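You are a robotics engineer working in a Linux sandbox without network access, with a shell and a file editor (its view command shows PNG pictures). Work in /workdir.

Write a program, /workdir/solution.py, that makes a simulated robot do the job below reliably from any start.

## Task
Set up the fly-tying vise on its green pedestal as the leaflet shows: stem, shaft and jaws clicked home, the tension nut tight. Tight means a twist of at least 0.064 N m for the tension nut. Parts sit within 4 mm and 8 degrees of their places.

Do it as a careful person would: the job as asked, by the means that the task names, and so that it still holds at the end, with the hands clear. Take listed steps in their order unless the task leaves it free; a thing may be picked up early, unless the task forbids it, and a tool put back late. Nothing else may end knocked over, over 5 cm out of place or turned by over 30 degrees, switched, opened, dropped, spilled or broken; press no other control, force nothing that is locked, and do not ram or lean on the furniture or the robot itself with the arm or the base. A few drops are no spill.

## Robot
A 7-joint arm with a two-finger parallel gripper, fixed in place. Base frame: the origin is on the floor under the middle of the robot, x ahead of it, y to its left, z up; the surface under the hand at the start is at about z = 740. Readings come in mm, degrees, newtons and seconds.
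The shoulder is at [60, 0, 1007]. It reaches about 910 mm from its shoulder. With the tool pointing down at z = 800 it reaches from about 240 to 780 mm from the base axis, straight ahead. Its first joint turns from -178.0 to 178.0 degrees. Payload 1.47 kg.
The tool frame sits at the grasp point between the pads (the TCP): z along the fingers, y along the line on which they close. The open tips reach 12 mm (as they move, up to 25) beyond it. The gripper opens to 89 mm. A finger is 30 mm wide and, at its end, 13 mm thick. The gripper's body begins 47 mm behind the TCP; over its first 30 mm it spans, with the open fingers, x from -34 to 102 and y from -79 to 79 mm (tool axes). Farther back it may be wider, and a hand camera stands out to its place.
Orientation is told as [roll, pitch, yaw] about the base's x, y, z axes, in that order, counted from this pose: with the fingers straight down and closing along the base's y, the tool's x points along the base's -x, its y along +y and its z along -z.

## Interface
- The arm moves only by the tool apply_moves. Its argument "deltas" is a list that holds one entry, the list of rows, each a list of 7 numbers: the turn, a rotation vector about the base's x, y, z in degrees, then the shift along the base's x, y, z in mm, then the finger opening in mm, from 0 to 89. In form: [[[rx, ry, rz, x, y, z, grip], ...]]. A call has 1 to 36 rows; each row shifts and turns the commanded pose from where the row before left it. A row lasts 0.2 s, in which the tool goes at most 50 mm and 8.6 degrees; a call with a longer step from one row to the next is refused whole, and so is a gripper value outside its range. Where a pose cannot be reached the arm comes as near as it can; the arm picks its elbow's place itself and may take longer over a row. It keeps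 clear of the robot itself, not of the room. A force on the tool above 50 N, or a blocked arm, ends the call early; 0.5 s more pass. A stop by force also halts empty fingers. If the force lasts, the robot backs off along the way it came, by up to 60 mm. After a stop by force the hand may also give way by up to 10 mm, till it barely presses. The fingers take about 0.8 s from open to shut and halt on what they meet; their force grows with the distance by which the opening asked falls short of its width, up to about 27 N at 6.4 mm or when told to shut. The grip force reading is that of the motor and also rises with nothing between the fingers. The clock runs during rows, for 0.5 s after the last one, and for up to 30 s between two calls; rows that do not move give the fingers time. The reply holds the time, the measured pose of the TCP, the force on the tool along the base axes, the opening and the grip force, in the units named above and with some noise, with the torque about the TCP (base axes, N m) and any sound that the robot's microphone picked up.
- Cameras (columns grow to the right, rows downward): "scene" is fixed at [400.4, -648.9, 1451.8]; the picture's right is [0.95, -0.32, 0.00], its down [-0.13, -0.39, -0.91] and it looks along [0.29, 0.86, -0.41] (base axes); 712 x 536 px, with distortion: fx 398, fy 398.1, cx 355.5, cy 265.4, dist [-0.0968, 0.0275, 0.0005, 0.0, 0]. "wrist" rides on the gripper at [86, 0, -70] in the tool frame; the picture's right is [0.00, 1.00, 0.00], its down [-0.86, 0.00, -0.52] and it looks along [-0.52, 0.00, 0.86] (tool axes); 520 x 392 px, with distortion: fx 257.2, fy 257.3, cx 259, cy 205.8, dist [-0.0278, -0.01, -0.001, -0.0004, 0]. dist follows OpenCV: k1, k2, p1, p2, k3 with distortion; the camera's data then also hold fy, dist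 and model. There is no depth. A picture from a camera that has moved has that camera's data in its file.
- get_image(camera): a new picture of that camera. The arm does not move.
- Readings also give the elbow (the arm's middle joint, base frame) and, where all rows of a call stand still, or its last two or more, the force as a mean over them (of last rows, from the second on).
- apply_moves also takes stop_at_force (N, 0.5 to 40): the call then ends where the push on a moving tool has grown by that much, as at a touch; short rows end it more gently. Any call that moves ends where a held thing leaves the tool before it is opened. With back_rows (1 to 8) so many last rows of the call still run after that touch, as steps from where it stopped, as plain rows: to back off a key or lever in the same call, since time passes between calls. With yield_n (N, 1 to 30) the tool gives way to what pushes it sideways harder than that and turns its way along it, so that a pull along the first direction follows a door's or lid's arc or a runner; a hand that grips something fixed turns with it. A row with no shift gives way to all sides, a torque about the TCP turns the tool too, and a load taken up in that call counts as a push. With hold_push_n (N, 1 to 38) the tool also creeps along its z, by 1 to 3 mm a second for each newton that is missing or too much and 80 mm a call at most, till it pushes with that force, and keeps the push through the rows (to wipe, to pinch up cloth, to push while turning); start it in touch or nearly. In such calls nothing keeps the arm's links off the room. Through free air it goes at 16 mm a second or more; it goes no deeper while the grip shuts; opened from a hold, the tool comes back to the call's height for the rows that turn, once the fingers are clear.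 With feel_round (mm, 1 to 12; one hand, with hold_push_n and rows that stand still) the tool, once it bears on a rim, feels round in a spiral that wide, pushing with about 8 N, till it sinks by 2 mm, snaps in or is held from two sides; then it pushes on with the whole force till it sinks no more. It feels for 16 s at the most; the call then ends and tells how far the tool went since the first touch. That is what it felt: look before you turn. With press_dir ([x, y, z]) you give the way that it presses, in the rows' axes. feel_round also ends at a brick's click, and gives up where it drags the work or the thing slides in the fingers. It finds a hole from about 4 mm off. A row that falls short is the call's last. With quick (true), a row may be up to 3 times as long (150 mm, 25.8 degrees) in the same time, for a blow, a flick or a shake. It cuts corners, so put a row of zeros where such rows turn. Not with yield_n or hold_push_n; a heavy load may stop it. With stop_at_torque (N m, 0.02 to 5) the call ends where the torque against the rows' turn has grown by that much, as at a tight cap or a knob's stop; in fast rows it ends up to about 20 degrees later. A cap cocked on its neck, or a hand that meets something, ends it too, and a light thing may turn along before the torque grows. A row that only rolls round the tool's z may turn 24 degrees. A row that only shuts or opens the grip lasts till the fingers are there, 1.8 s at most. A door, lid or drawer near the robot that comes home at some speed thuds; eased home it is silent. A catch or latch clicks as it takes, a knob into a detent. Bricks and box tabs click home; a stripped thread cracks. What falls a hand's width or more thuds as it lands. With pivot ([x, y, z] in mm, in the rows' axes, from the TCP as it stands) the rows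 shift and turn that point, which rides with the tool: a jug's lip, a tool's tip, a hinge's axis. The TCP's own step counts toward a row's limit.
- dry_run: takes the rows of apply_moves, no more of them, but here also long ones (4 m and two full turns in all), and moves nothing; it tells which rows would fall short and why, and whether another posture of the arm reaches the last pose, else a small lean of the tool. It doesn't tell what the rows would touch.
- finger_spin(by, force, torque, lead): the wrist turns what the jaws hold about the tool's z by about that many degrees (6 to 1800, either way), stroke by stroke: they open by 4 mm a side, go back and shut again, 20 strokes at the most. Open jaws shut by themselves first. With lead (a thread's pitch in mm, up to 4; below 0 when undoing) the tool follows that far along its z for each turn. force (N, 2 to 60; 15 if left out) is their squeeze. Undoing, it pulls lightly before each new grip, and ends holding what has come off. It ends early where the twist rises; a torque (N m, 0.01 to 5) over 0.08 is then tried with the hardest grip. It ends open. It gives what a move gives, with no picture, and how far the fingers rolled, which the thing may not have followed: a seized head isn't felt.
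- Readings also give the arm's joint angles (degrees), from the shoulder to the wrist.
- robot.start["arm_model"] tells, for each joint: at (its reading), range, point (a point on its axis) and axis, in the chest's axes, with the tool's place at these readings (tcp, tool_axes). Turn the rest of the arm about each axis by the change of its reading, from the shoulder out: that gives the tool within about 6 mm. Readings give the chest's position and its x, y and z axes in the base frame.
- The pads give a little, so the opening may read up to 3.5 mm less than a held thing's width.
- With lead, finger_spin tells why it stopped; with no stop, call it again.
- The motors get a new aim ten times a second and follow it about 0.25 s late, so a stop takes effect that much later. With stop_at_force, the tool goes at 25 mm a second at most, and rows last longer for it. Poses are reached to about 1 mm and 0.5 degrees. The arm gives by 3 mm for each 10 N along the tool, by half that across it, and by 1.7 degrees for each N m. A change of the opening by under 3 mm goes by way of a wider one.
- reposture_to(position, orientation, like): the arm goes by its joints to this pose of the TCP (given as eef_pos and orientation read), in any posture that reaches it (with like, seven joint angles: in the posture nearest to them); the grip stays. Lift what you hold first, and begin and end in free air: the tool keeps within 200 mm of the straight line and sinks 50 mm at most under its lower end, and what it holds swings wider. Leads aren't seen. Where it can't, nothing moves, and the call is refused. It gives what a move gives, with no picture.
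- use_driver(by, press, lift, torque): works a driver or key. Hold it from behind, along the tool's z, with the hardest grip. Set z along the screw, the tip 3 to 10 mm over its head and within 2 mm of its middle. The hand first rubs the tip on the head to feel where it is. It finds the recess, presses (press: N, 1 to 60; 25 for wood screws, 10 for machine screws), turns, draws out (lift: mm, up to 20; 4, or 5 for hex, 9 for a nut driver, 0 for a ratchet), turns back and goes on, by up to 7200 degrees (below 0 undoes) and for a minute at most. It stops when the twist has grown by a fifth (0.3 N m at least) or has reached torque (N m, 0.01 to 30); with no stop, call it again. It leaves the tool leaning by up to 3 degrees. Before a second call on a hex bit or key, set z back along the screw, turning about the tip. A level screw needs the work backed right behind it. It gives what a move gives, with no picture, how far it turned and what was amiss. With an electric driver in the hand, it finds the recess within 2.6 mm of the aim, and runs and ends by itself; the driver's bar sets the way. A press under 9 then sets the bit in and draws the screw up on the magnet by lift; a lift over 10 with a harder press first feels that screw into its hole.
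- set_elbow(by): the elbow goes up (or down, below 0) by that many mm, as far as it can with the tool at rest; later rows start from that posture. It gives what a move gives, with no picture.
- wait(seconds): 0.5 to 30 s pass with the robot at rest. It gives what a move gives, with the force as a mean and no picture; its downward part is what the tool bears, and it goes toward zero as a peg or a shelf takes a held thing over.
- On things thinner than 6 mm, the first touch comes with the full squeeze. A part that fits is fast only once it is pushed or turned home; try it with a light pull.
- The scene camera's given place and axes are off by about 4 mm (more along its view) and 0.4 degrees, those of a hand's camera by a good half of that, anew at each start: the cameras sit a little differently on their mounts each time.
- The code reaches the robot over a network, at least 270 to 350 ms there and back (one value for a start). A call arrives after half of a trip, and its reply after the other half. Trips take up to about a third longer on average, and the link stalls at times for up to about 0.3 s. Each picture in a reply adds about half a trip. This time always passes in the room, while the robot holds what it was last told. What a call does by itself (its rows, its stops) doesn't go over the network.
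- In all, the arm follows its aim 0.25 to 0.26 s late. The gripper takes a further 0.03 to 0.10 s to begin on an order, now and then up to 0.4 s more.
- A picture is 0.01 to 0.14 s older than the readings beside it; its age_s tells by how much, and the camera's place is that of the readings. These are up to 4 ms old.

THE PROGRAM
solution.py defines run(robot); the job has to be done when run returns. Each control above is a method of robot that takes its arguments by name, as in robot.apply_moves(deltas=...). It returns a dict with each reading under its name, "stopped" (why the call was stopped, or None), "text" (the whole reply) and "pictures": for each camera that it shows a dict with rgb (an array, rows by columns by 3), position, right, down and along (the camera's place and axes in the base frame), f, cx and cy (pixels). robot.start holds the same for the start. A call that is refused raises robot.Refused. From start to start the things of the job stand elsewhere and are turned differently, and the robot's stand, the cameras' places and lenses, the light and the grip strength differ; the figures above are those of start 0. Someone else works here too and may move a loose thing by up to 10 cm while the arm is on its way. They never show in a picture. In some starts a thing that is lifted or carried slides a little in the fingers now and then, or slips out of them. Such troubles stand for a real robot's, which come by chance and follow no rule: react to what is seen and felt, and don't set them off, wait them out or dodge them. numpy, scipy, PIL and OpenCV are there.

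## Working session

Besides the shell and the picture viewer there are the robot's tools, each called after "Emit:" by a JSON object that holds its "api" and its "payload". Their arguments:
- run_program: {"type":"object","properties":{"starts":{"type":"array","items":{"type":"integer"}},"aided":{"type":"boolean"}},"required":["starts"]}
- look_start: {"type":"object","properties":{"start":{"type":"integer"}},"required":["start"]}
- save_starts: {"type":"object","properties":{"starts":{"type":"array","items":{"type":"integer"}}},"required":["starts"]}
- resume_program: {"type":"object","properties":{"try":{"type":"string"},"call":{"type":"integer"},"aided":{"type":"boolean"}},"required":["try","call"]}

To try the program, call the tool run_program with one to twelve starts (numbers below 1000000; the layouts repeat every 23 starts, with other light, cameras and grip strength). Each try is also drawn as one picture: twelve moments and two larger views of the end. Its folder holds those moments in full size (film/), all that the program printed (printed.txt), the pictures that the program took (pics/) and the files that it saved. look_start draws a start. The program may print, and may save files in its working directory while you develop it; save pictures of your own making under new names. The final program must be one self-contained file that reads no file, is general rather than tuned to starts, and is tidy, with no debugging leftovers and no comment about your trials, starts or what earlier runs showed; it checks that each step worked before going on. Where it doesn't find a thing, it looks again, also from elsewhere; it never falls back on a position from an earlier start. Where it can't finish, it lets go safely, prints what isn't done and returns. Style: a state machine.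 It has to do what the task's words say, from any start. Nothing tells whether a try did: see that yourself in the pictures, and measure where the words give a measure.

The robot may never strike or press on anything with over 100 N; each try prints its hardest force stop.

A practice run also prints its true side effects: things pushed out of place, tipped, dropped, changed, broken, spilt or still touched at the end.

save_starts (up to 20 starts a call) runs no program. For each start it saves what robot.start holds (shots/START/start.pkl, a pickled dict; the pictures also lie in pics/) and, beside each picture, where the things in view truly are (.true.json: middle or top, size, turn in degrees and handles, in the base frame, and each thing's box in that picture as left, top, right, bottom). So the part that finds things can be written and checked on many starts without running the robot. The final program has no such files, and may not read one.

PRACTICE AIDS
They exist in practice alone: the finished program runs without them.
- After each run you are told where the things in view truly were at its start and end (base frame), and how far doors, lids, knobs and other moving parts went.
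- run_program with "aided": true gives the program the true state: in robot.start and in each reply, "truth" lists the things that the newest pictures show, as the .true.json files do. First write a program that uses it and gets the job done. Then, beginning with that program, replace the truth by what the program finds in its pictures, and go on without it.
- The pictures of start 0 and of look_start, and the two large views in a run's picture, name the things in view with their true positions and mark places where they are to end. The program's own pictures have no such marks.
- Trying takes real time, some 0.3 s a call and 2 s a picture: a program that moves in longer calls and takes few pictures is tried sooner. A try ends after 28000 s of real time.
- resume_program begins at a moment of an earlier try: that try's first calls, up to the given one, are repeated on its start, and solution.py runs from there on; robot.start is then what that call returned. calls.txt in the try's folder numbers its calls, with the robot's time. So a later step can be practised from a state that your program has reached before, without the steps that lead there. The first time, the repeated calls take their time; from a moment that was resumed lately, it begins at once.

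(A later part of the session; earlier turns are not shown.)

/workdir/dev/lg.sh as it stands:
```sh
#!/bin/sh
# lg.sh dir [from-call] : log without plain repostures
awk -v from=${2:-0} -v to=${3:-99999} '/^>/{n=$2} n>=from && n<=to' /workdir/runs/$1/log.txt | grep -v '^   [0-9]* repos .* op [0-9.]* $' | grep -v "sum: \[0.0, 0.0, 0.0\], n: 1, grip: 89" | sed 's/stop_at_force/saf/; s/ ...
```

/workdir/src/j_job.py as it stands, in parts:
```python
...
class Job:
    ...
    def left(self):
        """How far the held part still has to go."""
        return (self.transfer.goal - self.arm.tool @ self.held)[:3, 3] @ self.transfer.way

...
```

```bash
cd /workdir; cat > dev/s.sh <<'E'
#!/bin/sh
# s.sh dir [from] [to]: brief log
W=${W:-190} /workdir/dev/lg.sh "$@" | grep -v "n: 1, grip\|push: 1,\|^> .* \(choose\|aim\|plan\|let_go\|carry\|take\|find\|check\|put_on\|recover\|inspect\) \|saf: [58].*op [0-9.]* \(left.*\] \)\?$\|saf: 4.*op [0-9.]* $\|slid False\|measure [a-z ]* 0.[4-9].* 1$\|saf: 2,.*in row 1\|lay_down\|saf: 3.*op [0-9.]* \(stopped in row 2.*\)\?$\|measure pedestal 0.[5-9]\|wait {" | awk '{k=$2 $3 $4; if($1 ~ /^[0-9]+$/ && k==p){c++; if(c>3){last=$0; next}} else {if(c>3) print "  ..",last; c=0} p=k; print}' | sed 's/  */ /g; s/the force on the tool changed by as much as was asked/touch/'
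E
W=230 dev/s.sh 040_start3 963 | head -60
```

```text
> 1094 tighten tension nut cpu 4
 1095 finge {by: 540, force: 15, torque: 0.15, lead: 1} t 1901.4 [470.0, 237.8, 919.5] F [-0.5, -0.3, 0.6] op 31.5 fingers rolled: 540.0 | strokes: 5
 1097 finge {by: 540, force: 15, torque: 0.15, lead: 1} t 1939.7 [470.6, 238.8, 919.8] F [-1.5, 0.7, 0.3] op 31.5 fingers rolled: 540.0 | strokes: 5
 1099 finge {by: 540, force: 15, torque: 0.15, lead: 1} t 1978.1 [472.4, 241.5, 918.6] F [-1.1, 0.2, 0.0] op 31.5 fingers rolled: 540.0 | strokes: 5
 1101 finge {by: 540, force: 15, torque: 0.15, lead: 1} t 2022.8 [471.8, 241.9, 920.1] F [0.1, 0.6, -0.2] op 31.8 fingers rolled: 494.0 | strokes: 6 | stopped: the twist at the wrist rose to the torque asked for
 measure tension nut 0.62 moved [ 1.9 -0.8 1.9] [ 0.2 -0.1 0.7] rel [-0.5 1.2 0.3] r[ 0.2 -0.1 0.5] err [-0. -0.5 0.3] 3
 measure shaft 0.46 moved [ 1.1 -0.7 1.5] [0.5 0.5 0.4] rel [-0.4 0.6 -0.4] r[-0.5 -0.1 0.3] err [-0. -0.6 -0.4] 3
 close jaws 0.58 [649.2 113.2 755.7] r[ -1.7 0.2 -47.8] moved [0.4 3.1 0.2] tilt 2 err [-0.8 1.3 -0.5] 3
 plan fit g0.1 c0.1 lean 2/1 short 0 w 17.9 [-17.5 -3.1 24.2] r[ 0. 180. 0.] 0s
 1172 apply {push: 3, n: 17, grip: 0.0} t 2138.5 [511.1, 360.6, 912.6] F [2.6, 0.6, -0.4] op 18.0 left 2.2 side [-0.2 0.1 1.4] heard: snap
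 measure jaws 0.57 moved [ 0.5 1.4 -0.7] [ 0.5 -2.6 -0.8] rel [-1.8 0.1 -1.1] r[ 1.8 1.2 -0.5] err [ 0.4 -0.3 -0.4] 3
 measure head 0.59 moved [-0.5 0.6 -0.3] [-1. 0.1 0.3] rel [-0.7 -0.3 0.1] r[ 0.2 -1.1 0.3] err [-0.3 -0.1 -0. ] 3
 measure shaft 0.42 moved [ 0.2 0.5 -0.3] [ 0.5 -0.1 -1.1] rel [-1.2 -0.3 -0.4] r[ 0.1 -0.6 -0.8] err [-0.6 0.3 -0.3] 3
 measure crank 0.61 moved [ 0.2 -0.8 -0.4] [-0.2 0. 0.8] rel [-0.6 -0.5 -0.4] r[ 0.1 -0.8 -0. ] err [ 0.6 0.3 -0.8] 3
 measure bobbin cradle 0.36 moved [-0.3 -0.1 0.7] [0.3 2.5 4.4] rel [ 0.1 -0. 1.2] r[-2.5 -0.8 4.4] err [ 3.2 -2.7 4.3] 3
> 1357 straighten bobbin cradle cpu 19
 measure bobbin cradle 0.43 moved [ 0.7 -0.5 -2.3] [-2.9 -0.9 0.5] rel [ 0.4 0.8 -1.1] r[-0.8 -3.3 4.8] err [-0.3 -0.8 -1.1] 3
> 1377 straighten bobbin cradle cpu 20
 measure bobbin cradle 0.45 moved [-0. 0.6 0.1] [ 0.3 0.6 -4.2] rel [-0.1 0.6 -1. ] r[-1.6 -3.1 0.7] err [ 0.9 -0. -0.8] 3
> 1399 straighten bobbin cradle cpu 21
 measure sight arm 0.58 moved [-0.1 0.4 0.3] [-3.1 1.9 -0.4] rel [-0.4 0.1 0.7] r[-0.8 -3.7 -0.4] err [-0.2 0.5 -0.2] 3
> 1427 straighten sight arm cpu 23
 measure sight plate 0.57 moved [1. 1.6 4.1] [-0.6 -0.7 1.1] rel [-2.1 1.2 -2.3] r[ 0.1 -4.1 0.7] err [ 0.3 -0.4 -0.2] 3
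> 1459 regrip sight plate cpu 25
 1467 apply {push: 4, n: 6, grip: 0.0} t 2588.8 [572.2, 378.5, 925.1] F [-0.2, -0.1, 4.1] op 2.4 left 3.8 side [-1.7 -1. 0.1] 
 1468 apply {push: 4, n: 5, grip: 0.0} t 2590.6 [572.3, 378.5, 925.1] F [-0.5, 0.1, 4.5] op 2.4 left 3.9 side [-2. -1.3 0.1] 
 1469 apply {push: 4, n: 6, grip: 0.0} t 2592.6 [572.3, 378.6, 925.1] F [0.8, -0.4, 3.6] op 2.4 left 3.9 side [-2.1 -1.3 0.1] 
 1470 apply {push: 4, n: 6, grip: 0.0} t 2594.7 [572.3, 378.6, 925.1] F [-0.1, -0.7, 3.7] op 2.4 left 3.3 side [-1.7 -1.1 0.1] 
 .. 1745 apply {push: 4, n: 5, grip: 0.0} t 3123.2 [572.9, 379.7, 923.4] F [-0.2, -1.1, 2.6] op 2.4 left 2.4 side [-3. -1.6 0.2] 
 measure sight plate 0.64 moved [2.2 1.6 3.1] [-0.9 -0.2 -1.9] rel [-2.5 2.4 -3.5] r[-0.4 -4.5 -2.3] err [-0. 0.2 -1.3] 3
> 1788 regrip sight plate cpu 28
 1795 apply {push: 4, n: 5, grip: 0.0} t 3201.4 [572.7, 378.6, 922.1] F [-1.2, -0.6, 4.8] op 2.3 left 2.1 side [-2.4 -1.4 0.2] 
 measure sight plate 0.60 moved [2.8 1.8 3.4] [-1. -0.5 0.2] rel [-2.8 3.1 -3.6] r[ 0. -4.5 -0.2] err [-0. -0.5 -1.2] 3
> 1835 regrip sight plate cpu 30
 1842 apply {push: 4, n: 4, grip: 0.0} t 3277.7 [573.0, 377.2, 923.7] F [-1.1, -1.0, 4.5] op 2.5 left 2.3 side [-2.7 -1.9 0.2] 
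 measure sight plate 0.63 moved [2.1 2.9 5. ] [-0.8 -0.3 0.3] rel [-3.4 2.9 -3.2] r[-0.2 -4.4 -0.1] err [ 0.3 0.1 -0.4] 3
> 1875 regrip sight plate cpu 32
 1882 apply {push: 4, n: 7, grip: 0.0} t 3344.5 [571.3, 379.0, 923.6] F [1.1, 0.4, 3.8] op 2.6 left 5.4 side [-1.8 -2.6 0.1] 
 1883 apply {push: 4, feel_round: 2.5, n: 9, grip: 0.0} t 3361.5 [573.0, 379.3, 923.9] F [-0.7, -1.1, 3.1] op 2.6 left 4.4 side [-2.4 -3.3 0.2] the tool went since the first touch: [2.0, 0.4, -0.4]
 1884 apply {push: 4, n: 6, grip: 0.0} t 3363.5 [573.1, 379.2, 923.9] F [-0.6, -0.6, 3.3] op 2.6 left 4.8 side [-3.2 -2.7 0.2] 
 1885 apply {push: 4, feel_round: 4, n: 9, grip: 0.0} t 3380.5 [569.0, 377.6, 924.0] F [0.5, 1.3, 1.9] op 2.6 left 5.2 side [ 1.6 -1.1 -0.1] the tool went since the first touch: [-4.9, -1.9, 0.4]
 .. 1889 apply {push: 4, n: 5, grip: 0.0} t 3403.9 [565.2, 371.0, 923.5] F [1.2, 1.1, 4.8] op 2.6 left 4.7 side [ 4.3 5.3 -0.5] 
! SETBACK 1889 put_on sight plate it sticks 4.7 mm short of its place
 measure sight arm 0.55 moved [ 0.8 -2. 3.2] [-0.1 -0.4 3.2] rel [-0.6 1.9 -1.5] r[-0.3 -3.7 2.8] err [-0.5 -0.7 0.3] 3
 plan fit g0.0 c0.0 lean -1/4 short 0 w 2.4 [ 0. 0. 65.8] r[ 0. 180. 0.] 0s
 1921 repos t 3452.6 [565.8, 379.9, 936.3] F [0.1, 0.2, 4.3] op 2.6 FORCE
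 1922 apply {push: 4, n: 14, grip: 0.0} t 3456.3 [566.1, 379.7, 936.0] F [-0.9, 0.6, 4.4] op 2.6 left 15.6 side [ 1.7 -1.4 -0.7] 
 1923 apply {push: 4, feel_round: 2.5, n: 9, grip: 0.0} t 3473.3 [564.8, 378.7, 935.7] F [1.2, 1.1, 3.7] op 2.6 left 15.1 side [ 3.4 -0.7 -0.8] the tool went since the first touch: [-1.3, -1.2, -0.2]
 1924 apply {push: 4, n: 14, grip: 0.0} t 3477.0 [563.3, 379.3, 936.6] F [0.7, -1.2, 4.6] op 2.6 left 15.2 side [ 3.8 -1. -0.8] 
 1925 apply {push: 4, feel_round: 4, n: 9, grip: 0.0} t 3486.3 [559.5, 376.6, 905.5] F [-1.1, -0.3, 0.7] op 2.6 left -14.9 side [ 7.8 -4.5 0.7] the tool went since the first touch: [-4.5, -3.3, -31.1] | stopped in row 9: it san
 measure sight plate 0.22 moved [-2.9 -0.3 8.5] [-7. -2.9 -0.2] rel [ 2.5 5.2 -10.3] r[ 4.7 -9.4 2.4] err [ 41.8 -11.7 130.3] 3
 measure sight plate 0.22 moved [-2.6 3. 7.2] [ 3.6 7.9 -3.5] rel [ -0.5 4.2 -11.5] r[-9. -3. -0.4] err [ 47.6 -13.9 129.1] 6
! SETBACK 1960 check sight plate it is not on the vise
 measure pedestal 0.41 moved [ 0.1 -1. 0. ] [-0. 0. -1.] err [ 0.5 -2.2 -1.5] 3
 measure pedestal 0.41 moved [ 2.1 -3. 0. ] [-0. 0. 0.9] err [ 0.5 -2.2 -1.5] 3
 1982 repos t 3569.0 [543.9, 347.2, 925.7] F [-4.2, 1.7, 18.9] op 90.2 ELBOW 15 [35. 41. -1. 65. 2. 88. 6.] FORCE
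 measure sight arm 0.25 moved [0.3 0.2 0.4] [-0.3 -0.9 30.4] rel [-13.9 7.3 -37.1] r[ 1.5 -3.7 31.5] err [-16.6 11.7 -20.3] 3
! SETBACK 1987 aim sight plate the sight arm is not where it was
> 1988 survey sight plate cpu 39
 stock 15 missing [] True
```

```bash
cd /workdir && wc -l src/*.py dev/*.py dev/*.sh && cat src/j_job.py
```

```text
   265 src/a_geom.py
   128 src/b_kinematics.py
   261 src/c_vision.py
   255 src/d_parts.py
    92 src/e_arm.py
   224 src/f_plan.py
   263 src/g_find.py
   189 src/h_grasp.py
   104 src/i_drag.py
   587 src/j_job.py
    74 dev/base.py
     8 dev/build.py
    17 dev/dbg.py
   101 dev/dimfit.py
    12 dev/ed.py
    29 dev/fit1.py
    19 dev/fit2.py
    16 dev/fit3.py
    51 dev/fit4.py
     9 dev/fit5.py
   131 dev/hook.py
    10 dev/kin.py
    16 dev/leaf.py
    32 dev/lib.py
    12 dev/mont.py
     6 dev/mont2.py
    17 dev/noise.py
    23 dev/orth.py
    21 dev/q.py
    24 dev/rec.py
    10 dev/sheet.py
    16 dev/showsurvey.py
     9 dev/st.py
    18 dev/sv.py
    11 dev/t_a.py
    21 dev/t_b.py
    10 dev/t_board.py
    12 dev/t_c.py
    23 dev/t_d.py
     9 dev/t_dbg.py
    14 dev/t_fix.py
     3 dev/t_g.py
    14 dev/t_green.py
    18 dev/t_ik.py
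     7 dev/t_jaw.py
     9 dev/t_l.py
     9 dev/t_m.py
     7 dev/t_mount.py
    11 dev/t_plan.py
     5 dev/t_r.py
    28 dev/t_sim.py
     5 dev/t_x.py
    11 dev/t_y.py
    14 dev/tab.py
     1 dev/truth.py
    18 dev/wl.py
   141 dev/x_job.py
    26 dev/x_rep.py
    14 dev/x_run.py
    17 dev/x_survey.py
    14 dev/x_w1.py
     3 dev/lg.sh
     3 dev/res.sh
     3 dev/s.sh
  3530 total
# ---------------------------------------------------------------------------
# The job, as a state machine. Each state is a method that returns the next
# state; a Setback in any of them leads to recover.
# ---------------------------------------------------------------------------

SURVEY = ((375, 12, (-45, -15, 15, 45)), (500, 20, (44, 22, 0, -22, -44)),
          (590, 37, (-42.5, -25.5, -8.5, 8.5, 25.5, 42.5)))      # reach, tilt and bearings of its pictures
SIDE_LEANS = (15, 35, 55)
MOST_VISITS = 14        # to one state for one part
REVIEW = ("head", "shaft", "crank", "bobbin cradle", "sight arm", "sight plate")     # what later steps may disturb
HOME = 2.5              # a part this near to its place is home
THREAD = 4.4            # the nut's way along the thread
TIGHT = 0.15            # the twist asked for on the nut, in N m


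class Job:
    def __init__(self, robot):
        self.robot, self.arm, self.world = robot, Arm(robot), World()
        self.world.floor = TABLE + 165      # until it is known what stands on the table
        self.ahead = 0.0                    # the bearing of the table's middle
        self.part = self.transfer = self.grasp = None
        self.held = None                    # the part's pose in the hand
        self.imprint = None                 # how it looked there
        self.hanging = None                 # the way down in the hand's axes, when it was last looked at
        self.unchecked = None               # the part that is thought to be on the vise, until that is seen
        self.exit = None                    # a pose to which the hand can back out
        self.last_seen = {}
        self.to_park, self.avoid, self.drags = [], [], []
        self.parking = self.engaged = self.turned = self.stale = False
        self.fast = set()                   # the parts that have clicked, and the nut once it is tight
        self.to_review = list(REVIEW)
        self.visits, self.setbacks = Counter(), Counter()

    def run(self):
        state = self.find_pedestal
        while state:
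            self.visits[state.__name__, self.part] += 1
            if self.visits[state.__name__, self.part] > MOST_VISITS and state != self.give_up:
                state = self.give_up
            try:
                state = state()
            except (Setback, self.robot.Refused) as setback:
                print(f"{self.part.name if self.part else 'table'}: {setback}")
                state = self.recover

    # Helpers ---------------------------------------------------------------

    @property
    def load(self):
        return None if self.held is None else (self.part.shape, self.held)

    def travel(self, joints):
        for stage in self.world.route(self.arm.joints, joints, self.arm.opening, self.load):
            self.arm.jump(stage)
            self.exit = None

    def posture(self, tool, near, loyalty=20.0):
        found = self.world.posture(tool, near, loyalty)
        if not found:
            raise NoWay("a pose is out of reach")
        return found[0]

    def hop(self, tool):
        """A short and exact move through free air."""
        self.arm.jump(self.posture(tool, self.arm.joints))

    def back_out(self):
        """Leaves a tight spot the way that the hand came. Tells whether it could."""
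        way_out, self.exit = self.exit, None
        return way_out is None or self.arm.move(way_out, 5, 5 if self.load else 8)

    def look_from(self, postures):
        pictures = []
        for joints in postures:
            with suppress(NoWay):
                self.travel(joints)
                if not self.load:
                    self.arm.fingers(WIDE_OPEN)
                pictures.append(self.arm.look())
        if not pictures:
            raise Setback("there is no place to look from")
        return pictures

    def look_at(self, name, target, distance, count=3, leans=(0, 28, 50)):
        return self.look_from(self.world.views(target, count, distance, self.arm.joints, (name,), leans, self.load))

    def look_down(self, places):
        """Pictures from high above the table, for places given as reach, bearing and tilt."""
        def postures_above():
            for place in places:
                for tool in [shift(up * Z) @ survey_pose(*place) for up in (0, 40, 80, 120)]:
                    found = self.world.posture(tool, self.arm.joints)
                    if found and self.world.room(found[0], WIDE_OPEN, self.load) > 15:
                        yield found[0]
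                        break
        return self.look_from(postures_above())

    def measure(self, name, guesses, spread, pictures):
        """The best match of a thing among those near it."""
        shape = PARTS[name].shape if name in PARTS else self.world.shapes[name]
        screens = self.world.screens(apply(guesses[0], shape.middle), (name,), shape.radius + 90)
        return best_fit(shape, guesses, spread, pictures, screens)

    def sight_pedestal(self):
        at = self.world.poses["pedestal"]
        pictures = self.look_at("pedestal", apply(at, (10, 0, 25)), 230 if "stem" in self.world.mounted else 150)
        for reach in (0, 30, 110):
            guess = search(PEDESTAL, at, reach, range(-12, 13, 2), pictures, 2 + reach // 100) if reach else at
            match = self.measure("pedestal", [guess], FLAT, pictures)
            if match.score > (0.38 if reach else 0.5):
                self.world.move_pedestal(match.at)
                self.stale = reach > 30
                return
        raise Setback("the pedestal is not where it was")

    def sight_mounted(self, name, target, distance):
        """Measures a part on the vise anew."""
        world, at = self.world, self.world.poses[name]
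        if name == "stem":
            at = pose(at[:3, 3], frame(at[:3, 2], world.poses["pedestal"][:3, 0]))
        swings = range(-30, 31, 2) if name in TILLERS else (0,)
        pictures = self.look_at(name, target, distance, leans=SIDE_LEANS)
        spread = (1.5, 1.5, 1, 1, 1, 0.01) if name == "stem" else (2, 2, 1.5, 3, 3, 4)
        match = self.measure(name, [at, search(PARTS[name].shape, at, 6, swings, pictures)], spread, pictures)
        if match.score < 0.3:
            raise Setback(f"the {name} is not where it was")
        world.put(name, PARTS[name].shape, match.at)

    def sight_held(self):
        """A picture in the hand's own frame."""
        picture = self.arm.look()
        picture.carrier, picture.opening = np.eye(4), self.arm.opening + 3
        return picture

    def take_imprint(self, picture):
        shape, pivot = self.part.shape, apply(inverse(self.held), 15 * Z)
        seen = fit(shape, self.held, (0.7, 0.3, 0.01, 0.5, 1, 0.5), [picture], schedule=FINE, pivot=pivot)
        self.imprint, self.hanging = Imprint(shape, seen.at, picture), -self.arm.tool[2, :3]

    def slid(self):
        """Tells whether the part has slid in the fingers, and notes by how much. One
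        picture tells little of depth, so it is taken to slide a way that it has hung."""
        if self.arm.opening < 0.6 * self.grasp.width:
            raise Setback("it slipped out of the fingers")
        picture = self.sight_held()
        ways = [unit(way * (1, 0, 1)) for way in (self.hanging, -self.arm.tool[2, :3])]
        step = min(40 / self.part.shape.radius, 3)
        motions = [(shift(length * way) @ turn(Y, k * step, 15 * Z), 0.004 * abs(k) + 0.003 * abs(length))
                   for way in ways for length in np.arange(-3, 12, 0.6) for k in range(-8, 9)]
        share, motion = max(((self.imprint.agreement(motion, picture) - doubt, motion) for motion, doubt in motions),
                            key=lambda pair: pair[0])
        if share < self.imprint.agreement(np.eye(4), picture) + 0.12:
            return False
        self.held = motion @ self.held
        askew = self.part.spare is not None and abs(self.held[2, 2]) < np.cos(np.radians(5))
        self.grasp = replace(self.grasp, tool=inverse(self.held), fitting=self.grasp.fitting and not askew)
        self.take_imprint(picture)
        return True

    def suppose(self, at):
        """Takes the part to be on the vise, no longer in the hand."""
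        self.world.mount(self.part.name, at)
        self.held, self.unchecked, self.engaged = None, self.part, False

    def short_of(self, distance):
        """The tool's pose with the part so far short of its goal."""
        return shift(-distance * self.transfer.way) @ self.transfer.goal @ inverse(self.held)

    def left(self):
        """How far the held part still has to go."""
        return (self.transfer.goal - self.arm.tool @ self.held)[:3, 3] @ self.transfer.way

    def close_on(self, tool, width):
        """Goes from a pose behind the tool's pose to that pose, and grasps."""
        arm = self.arm
        self.exit = arm.aim
        tips = apply(tool, box_corners(hand_boxes(arm.grip)[:4]).reshape(-1, 3))
        slack = (tips[:, 2] - self.world.level(tips)).min()
        if slack > 2.5:
            arm.move(tool, 3, 4)
        elif arm.move(tool @ shift(0, 0, -5), 3, 4):
            arm.move(shift(-(slack + 2) * Z) @ tool, 0.7, 2)
        miss = (inverse(tool) @ arm.tool)[:3, 3]
        if miss[2] < -2.5:
            raise Setback("the fingers met something on their way")
        arm.fingers(0)
        if not max(width - 4, 0.6 * width) < arm.opening < width + 2:
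            raise Setback(f"the fingers closed to {arm.opening:.1f} mm instead of {width:.1f}")
        return miss * (1, 0, 1)

    def pinch_pose(self, poses, opening, near):
        """Of the tool poses the one that is best reached from straight behind, and the posture there."""
        options = [(found, tool) for tool in poses if (found := pick_posture(self.world, tool, opening, np.zeros(3)))]
        if not options:
            raise Setback("the hand has no room")
        (_, joints), tool = min(options, key=lambda pair: pair[0][0] + abs(pair[0][1][6] - near[6]) / 1000)
        return tool, joints

    # States: getting to know the table -------------------------------------

    def find_pedestal(self):
        pictures = [Picture(shot) for shot in self.robot.start["pictures"].values()]
        start = bearing(self.arm.tool[:3, 3] - SHOULDER)
        for side in (0, -35, 35, -70):
            contrast, at = max((Overview([picture], 2500).green_patch() for picture in pictures),
                               key=lambda pair: pair[0])
            if contrast > 0.42:
                self.ahead = bearing(at[:3, 3] - SHOULDER)
                return self.survey
            pictures = self.look_down([(500, start + side, 25)])
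        raise Setback("the pedestal is not to be seen")

    def survey(self):
        world, pictures = self.world, []
        first = world.cloth is None
        for _ in range(2):
            offset = RANDOM.uniform(-11, 11) if pictures or not first else 0
            way = 1 if wrap(bearing(self.arm.tool[:3, 3] - SHOULDER) - self.ahead) < 0 else -1
            pictures += self.look_down([(max(reach + 3 * offset, 375), self.ahead + way * side + offset, tilt)
                                        for reach, tilt, sides in SURVEY for side in sides])
            take_stock(world, pictures, first)
            if all(name in world.poses for name in PARTS) or not first:
                break
        self.stale = True
        return self.calibrate if first else self.choose

    def calibrate(self):
        """Corrects the camera's mount, and with it the pedestal's pose, in close pictures."""
        world, at = self.world, self.world.poses["pedestal"]
        pictures = self.look_at("pedestal", apply(at, (10, 0, 25)), 150, 4)
        pictures += self.look_at("pedestal", apply(at, SOCKET), 105)
        mount, self.arm.mount[:] = self.arm.mount.copy(), CAMERA_MOUNT
        match = fit(PEDESTAL, at, FLAT, pictures, world.screens(at[:3, 3], ("pedestal",)), ROUGH + FINE, True)
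        if match.score < 0.42:
            self.arm.mount[:], world.cloth = mount, None
            raise Setback("the pedestal is not where it was")
        world.move_pedestal(match.at)
        self.stale = False
        return self.choose

    # States: one part -------------------------------------------------------

    def choose(self):
        pending = [part for part in PARTS.values() if part.name not in self.world.mounted]
        if self.unchecked:
            self.part, self.parking = self.unchecked, False
            return self.check
        if not pending:
            self.part = None
            return self.inspect
        if not self.load:
            self.parking = bool(self.to_park)
            self.part = PARTS[self.to_park[0]] if self.parking else pending[0]
            if not self.parking and self.part.name == "stem" and not self.turned:
                return self.turn_pedestal
        return self.aim

    def aim(self):
        """Measures the thing onto which the part goes, where it first meets it."""
        world, part = self.world, self.part
        while self.stale:
            self.sight_pedestal()
        if part.base != "pedestal" and part.base in world.mounted and not self.parking:
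            goal, way = world.goal(part)
            cloud = apply(world.poses[part.base], world.shapes[part.base].cloud)
            entry = cloud[np.linalg.norm(cloud - goal[:3, 3] + part.depth * way, axis=1).argmin()]
            self.sight_mounted(part.base, entry + 10 * way, 110)
        return self.plan if self.load else self.find

    def find(self):
        world, part = self.world, self.part
        if part.name not in world.poses:
            return self.hunt
        middle = apply(world.poses[part.name], part.shape.middle)
        match = close_match(part, world, self.look_at(part.name, middle, 95 + 0.7 * part.shape.radius))
        self.last_seen[part.name] = middle
        if match.score < 0.36 - 0.01 * self.visits["find", part]:
            if match.score < 0.24:
                world.blanks.append((part.name, apply(world.poses[part.name], part.mark)))
            world.drop(part.name)
            return self.hunt
        world.put(part.name, part.shape, match.at)
        return self.find if norm(apply(match.at, part.shape.middle) - middle) > 15 else self.plan

    def hunt(self):
        """Looks round the place where the part was last seen; now and then also on the vise."""
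        world, name = self.world, self.part.name
        if name in self.last_seen:
            spot = vec(*self.last_seen.pop(name)[:2], TABLE + 10)
            pictures = self.look_at(name, spot, 215 + self.part.shape.radius, 5, (0, 15, 30))
            find_parts([name], pictures, world, CELLS[np.linalg.norm(CELLS - spot, axis=2) < 190], True)
        if name in world.poses:
            return self.find
        if name in world.handled and not self.parking and self.visits["hunt", self.part] % 3 == 2:
            self.suppose(world.goal(self.part)[0])
            return self.check
        return self.survey

    def plan(self):
        """Plans to put the part on; else to lay it, or a part that is in the way, elsewhere."""
        world, part = self.world, self.part
        choice = [self.grasp] if self.load else grasps(part)
        self.parking |= bool(self.load) and self.setbacks[part] % 3 == 2
        self.transfer = None if self.parking else plan_fitting(world, part, choice)
        if not self.transfer and not self.load:
            if not can_take(world, part):
                return self.clear_away(blocker(world, part, can_take, apply(world.poses[part.name], part.mark)))
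            if not self.parking and not can_place(world, part):
                return self.clear_away(blocker(world, part, can_place, world.goal(part)[0][:3, 3]))
        if not self.transfer:
            self.parking = True
            self.transfer = plan_parking(world, part, choice, [world.poses["pedestal"]] + self.avoid)
        if not self.transfer:
            raise Setback("there is no place to lay it")
        self.grasp = self.transfer.grasp
        return self.carry if self.load else self.take

    def clear_away(self, name):
        if not name or name in self.to_park:
            raise Setback("the hand has no room for it")
        self.to_park.insert(0, name)
        return self.choose

    def take(self):
        arm, world, part, transfer = self.arm, self.world, self.part, self.transfer
        arm.fingers(min(arm.grip, self.grasp.width + FINGER_PLAY))
        self.travel(transfer.above)
        arm.fingers(self.grasp.width + FINGER_PLAY)
        glance = self.measure(part.name, [transfer.at], (1, 1, 1, 1, 1, 1), [arm.look()])
        if glance.score < 0.2 and self.visits["take", part] != 3:
            world.drop(part.name)
            return self.hunt
        miss = self.close_on(transfer.at @ self.grasp.tool, self.grasp.width)
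        pull = world.pull(part.name)
        self.held = shift(-miss) @ inverse(self.grasp.tool)
        world.drop(part.name), world.handled.add(part.name)
        self.take_imprint(self.sight_held())
        self.exit = shift(pull + LIFT * Z) @ arm.aim
        if (pull.any() and not arm.move(shift(pull) @ arm.aim, 2, 8)) or not arm.move(self.exit, 3, 8):
            self.last_seen[part.name], self.held = arm.tool[:3, 3], None
            raise Setback("it does not come free")
        return self.carry

    def carry(self):
        transfer = self.transfer
        self.travel(self.posture(self.short_of(transfer.depth + 30), transfer.before))
        if self.slid():
            return self.plan
        self.exit = self.arm.aim
        if self.parking:
            return self.lay_down
        self.hop(self.short_of(transfer.depth + 4.5))
        return self.put_on

    def lay_down(self):
        self.arm.move(self.short_of(self.transfer.short or -3), 1.5, 3)
        if self.left() > self.transfer.short + 6:
            raise Setback("it met something on its way down")
        return self.let_go

    def put_on(self):
        """Pushes the part along its way, and feels for the way where it sticks."""
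        arm, part, way = self.arm, self.part, self.transfer.way
        end, slack = (THREAD, 1.4) if part.name == NUT else (self.transfer.short, HOME)
        force, clicks = 4 if way[2] < -0.5 else 3, arm.clicks
        self.engaged, self.unchecked = True, None
        for radius in (2.5, 4, 4, None):
            while (left := self.left()) > end + 0.5:
                arm.push(way, force, left - end)
                if left - self.left() < min(left - end, 36 * CREEP) - 4 or self.left() < end + slack:
                    break
            if self.left() < end + slack or arm.clicks > clicks:
                break
            if not radius:
                raise Setback(f"it sticks {self.left():.1f} mm short of its place")
            arm.push(way, force, 8, feel_round=radius)
        if part.name in CLICKING:
            for harder in (1, 1.5, 2, 2.5):
                if arm.clicks == clicks:
                    arm.push(way, force * harder, 6)
            if arm.clicks == clicks:
                arm.push(-way, 2.5, 6)
                if self.left() > HOME + 1:
                    raise Setback("it does not click")
            self.fast.add(part.name)
        return self.tighten if part.name == NUT else self.let_go

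    def tighten(self):
        arm, goal, way = self.arm, self.transfer.goal, self.transfer.way
        depth = self.held
        self.suppose(arm.tool @ self.held)
        for _ in range(7):
            if arm.spin(540, TIGHT):
                self.fast.add(NUT)
                break
            self.hop(shift(goal[:3, 3] - way * ((goal - arm.tool @ depth)[:3, 3] @ way)) @ pose(
                axes=frame(way, arm.tool[:3, 0])) @ shift(-depth[:3, 3]))
        self.exit = arm.aim @ shift(0, 0, -LIFT)
        self.back_out()
        return self.check

    def let_go(self):
        arm, world, part = self.arm, self.world, self.part
        if self.parking:
            world.put(part.name, part.shape, self.transfer.goal)
            self.held, self.to_park = None, [name for name in self.to_park if name != part.name]
        else:
            arm.push(self.transfer.way, 1, 0)
            self.suppose(arm.tool @ self.held)
        self.exit = arm.aim @ shift(0, 0, -LIFT)
        arm.fingers(self.grasp.width + FINGER_PLAY)
        self.back_out()
        return self.choose

    def check(self):
        """Looks whether the part sits in its place."""
        world, part, pictures = self.world, self.part, []
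        self.sight_pedestal()
        goal, way = world.goal(part)
        for swings in ((0,), range(0, 360, 3) if part.base == "stem" and part.spins == 1 else (0,)):
            pictures += self.look_at(part.name, apply(goal, part.shape.middle), 95 + 0.7 * part.shape.radius,
                                     leans=SIDE_LEANS)
            line = scattered([goal @ turn(Z, angle) for angle in swings],
                             -np.outer(np.arange(0, part.depth + 8, 1.5), way))
            guesses = [goal, line[rate(part.shape, line, pictures, 1.5).argmax()]]
            guesses.append(polish(part.shape, guesses[1], (1, 1, 2, 3, 3, 4), pictures)[0])
            match = self.measure(part.name, guesses, (2, 2, 3, 3, 3, 4), pictures)
            if match.score > 0.36:
                break
        if part.name == CUP:
            match.at = by_mouth(match.at, pictures)
        offset = goal[:3, 3] - match.at[:3, 3]
        left, tilt = offset @ way, angle_between(match.at[:3, 2], goal[:3, 2])
        if match.score < 0.27 or norm(offset - left * way) > 4 or tilt > 12:
            self.last_seen[part.name], self.unchecked = goal[:3, 3], None
            self.fast.discard(part.name), world.drop(part.name)
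            if match.score > 0.27:
                world.put(part.name, part.shape, match.at)
            raise Setback("it is not on the vise")
        world.mount(part.name, match.at)
        if left > HOME and part.name not in self.fast:
            return self.press_down if part.base == "stem" and part.name != "head" else self.regrip
        if part.name in (*CLICKING, NUT) and part.name not in self.fast:
            return self.regrip
        self.unchecked = None
        return self.straighten if part.name in TILLERS else self.choose

    def regrip(self):
        """Takes hold again of a part that is on its way but not home."""
        world, part = self.world, self.part
        self.transfer = transfer = plan_fitting(world.without(part.name), part, grasps(part))
        if not transfer:
            raise Setback("the hand has no room for it")
        self.grasp = grasp = transfer.grasp
        tool = shift((world.poses[part.name] - transfer.goal)[:3, 3]) @ transfer.goal @ grasp.tool
        self.arm.fingers(grasp.width + FINGER_PLAY)
        self.travel(self.posture(tool @ shift(0, 0, -LIFT), transfer.before))
        self.held = shift(-self.close_on(tool, grasp.width)) @ inverse(grasp.tool)
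        self.take_imprint(self.sight_held())
        world.drop(part.name)
        self.exit = self.short_of(part.depth + 30)
        return self.put_on

    def press_down(self):
        """Pushes a ring down the stem with the finger tips."""
        arm, world, part = self.arm, self.world, self.part
        goal, way = world.goal(part)
        top = part.shape.bounds[0, 1, 2] + tip_reach(11.5)
        left = (goal - world.poses[part.name])[:3, 3] @ way
        tools = [goal @ pose((0, 0, top + left + 10), frame(-Z, heading(side))) for side in range(0, 360, 45)]
        tool, above = self.pinch_pose(tools, 14, arm.joints)
        arm.fingers(14 + FINGER_PLAY)
        self.travel(above)
        self.exit = arm.aim
        if arm.move(tool, 3, 4):
            arm.fingers(11.5)
            arm.move(shift((left + 12) * way) @ tool, 1.5, 5)
            arm.fingers(20)
        self.back_out()
        return self.check

    def straighten(self):
        """Turns a part that swings about the stem to its place."""
        arm, world, part = self.arm, self.world, self.part
        at, vise = world.poses[part.name], world.poses["pedestal"]
        swing = wrap(bearing(vise[:3, 0]) - bearing(at[:3, 0]) + 90) % 180 - 90
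        if abs(swing) < 1.2 or self.visits["straighten", part] > 3:
            return self.choose
        spot, width = TILLERS[part.name]
        level = pose(apply(at, spot) + tip_reach(width) * Z, frame(Z, at[:3, 0]))
        tool, above = self.pinch_pose([level @ pose(axes=frame(-Z, side)) for side in (X, -X)], width, arm.joints)
        arm.fingers(width + FINGER_PLAY)
        self.travel(above)
        self.exit = arm.aim
        if arm.move(tool, 3, 3):
            arm.fingers(width + 0.5)
            self.hop(turn(Z, swing, world.poses["stem"][:3, 3]) @ tool)
            self.exit = arm.aim @ shift(0, 0, -LIFT)
            arm.fingers(width + FINGER_PLAY)
        self.back_out()
        self.sight_mounted(part.name, apply(at, part.shape.middle), 95 + 0.7 * part.shape.radius)
        return self.straighten

    # States: the pedestal ---------------------------------------------------

    def turn_pedestal(self):
        """Plans the pedestal's turn, and which parts have to be laid elsewhere."""
        world = self.world
        while self.stale:
            self.sight_pedestal()
        self.drags, self.to_park = plan_drags(world) if self.visits["drag", self.part] < 10 else ([], [])
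        self.avoid = [at for _, at in self.drags]
        if not self.drags:
            self.turned = True
            loose = [name for name in PARTS if not world.in_holder(name)]
            self.to_park = list(awkward_parts(world, world.poses["pedestal"], loose))
        return self.choose if self.to_park or self.turned else self.drag

    def drag(self):
        arm, world, handle = self.arm, self.world, self.drags[0][0]
        stops = [at for _, at in takewhile(lambda step: step[0] is handle, self.drags[:4])]
        start = world.poses["pedestal"]
        tools = [start @ tool for tool in handle.tools() if reachable(world, start @ tool, [stops[-1] @ tool])]
        tool, above = self.pinch_pose(tools, handle.width, arm.joints)
        arm.fingers(handle.width + FINGER_PLAY)
        self.travel(above)
        self.stale = True
        self.close_on(tool, handle.width)
        for at in stops:
            moved = arm.move(at @ inverse(start) @ tool, 3, 25)
            self.exit = arm.aim @ shift(0, 0, -LIFT - 15)
            if not moved:
                raise Setback("the pedestal does not slide")
            world.move_pedestal(at)
        arm.fingers(handle.width + 14)
        self.back_out()
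        return self.turn_pedestal

    # States: setbacks and the end -------------------------------------------

    def recover(self):
        arm, world = self.arm, self.world
        self.setbacks[self.part] += 1
        arm.rest()
        if self.load and arm.opening < 0.6 * self.grasp.width:
            self.last_seen[self.part.name], self.held = arm.tool[:3, 3], None
            if self.engaged:
                self.suppose(self.transfer.goal)
        if not self.load and arm.grip == 0:
            arm.fingers(arm.opening + FINGER_PLAY)
        if not self.back_out() and self.engaged:
            return self.let_go
        self.engaged, self.stale = False, True
        if world.cloth is None:
            return self.survey if "pedestal" in world.poses else self.find_pedestal
        return self.survey if self.setbacks[self.part] % 3 == 0 and not self.load else self.choose

    def inspect(self):
        """Has the parts checked again that later steps may have disturbed."""
        if not self.to_review:
            return self.finish
        self.unchecked = PARTS[self.to_review.pop(0)]
        return self.choose

    def give_up(self):
        """Lays down what the hand holds."""
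        with suppress(Setback, self.robot.Refused):
            self.back_out()
            if self.load:
                self.parking = True
                self.transfer = plan_parking(self.world, self.part, [self.grasp], [self.world.poses["pedestal"]])
                if self.transfer:
                    self.travel(self.transfer.before)
                    self.lay_down()
                    self.let_go()
        return self.finish

    def finish(self):
        with suppress(Setback, self.robot.Refused):
            self.look_down([(400, self.ahead, 0)])
        undone = [name for name, part in PARTS.items() if name not in self.world.mounted or part is self.unchecked]
        print(f"Not done: {', '.join(undone)}." if undone else "The vise is set up.")
        return None


def run(robot):
    Job(robot).run()
```

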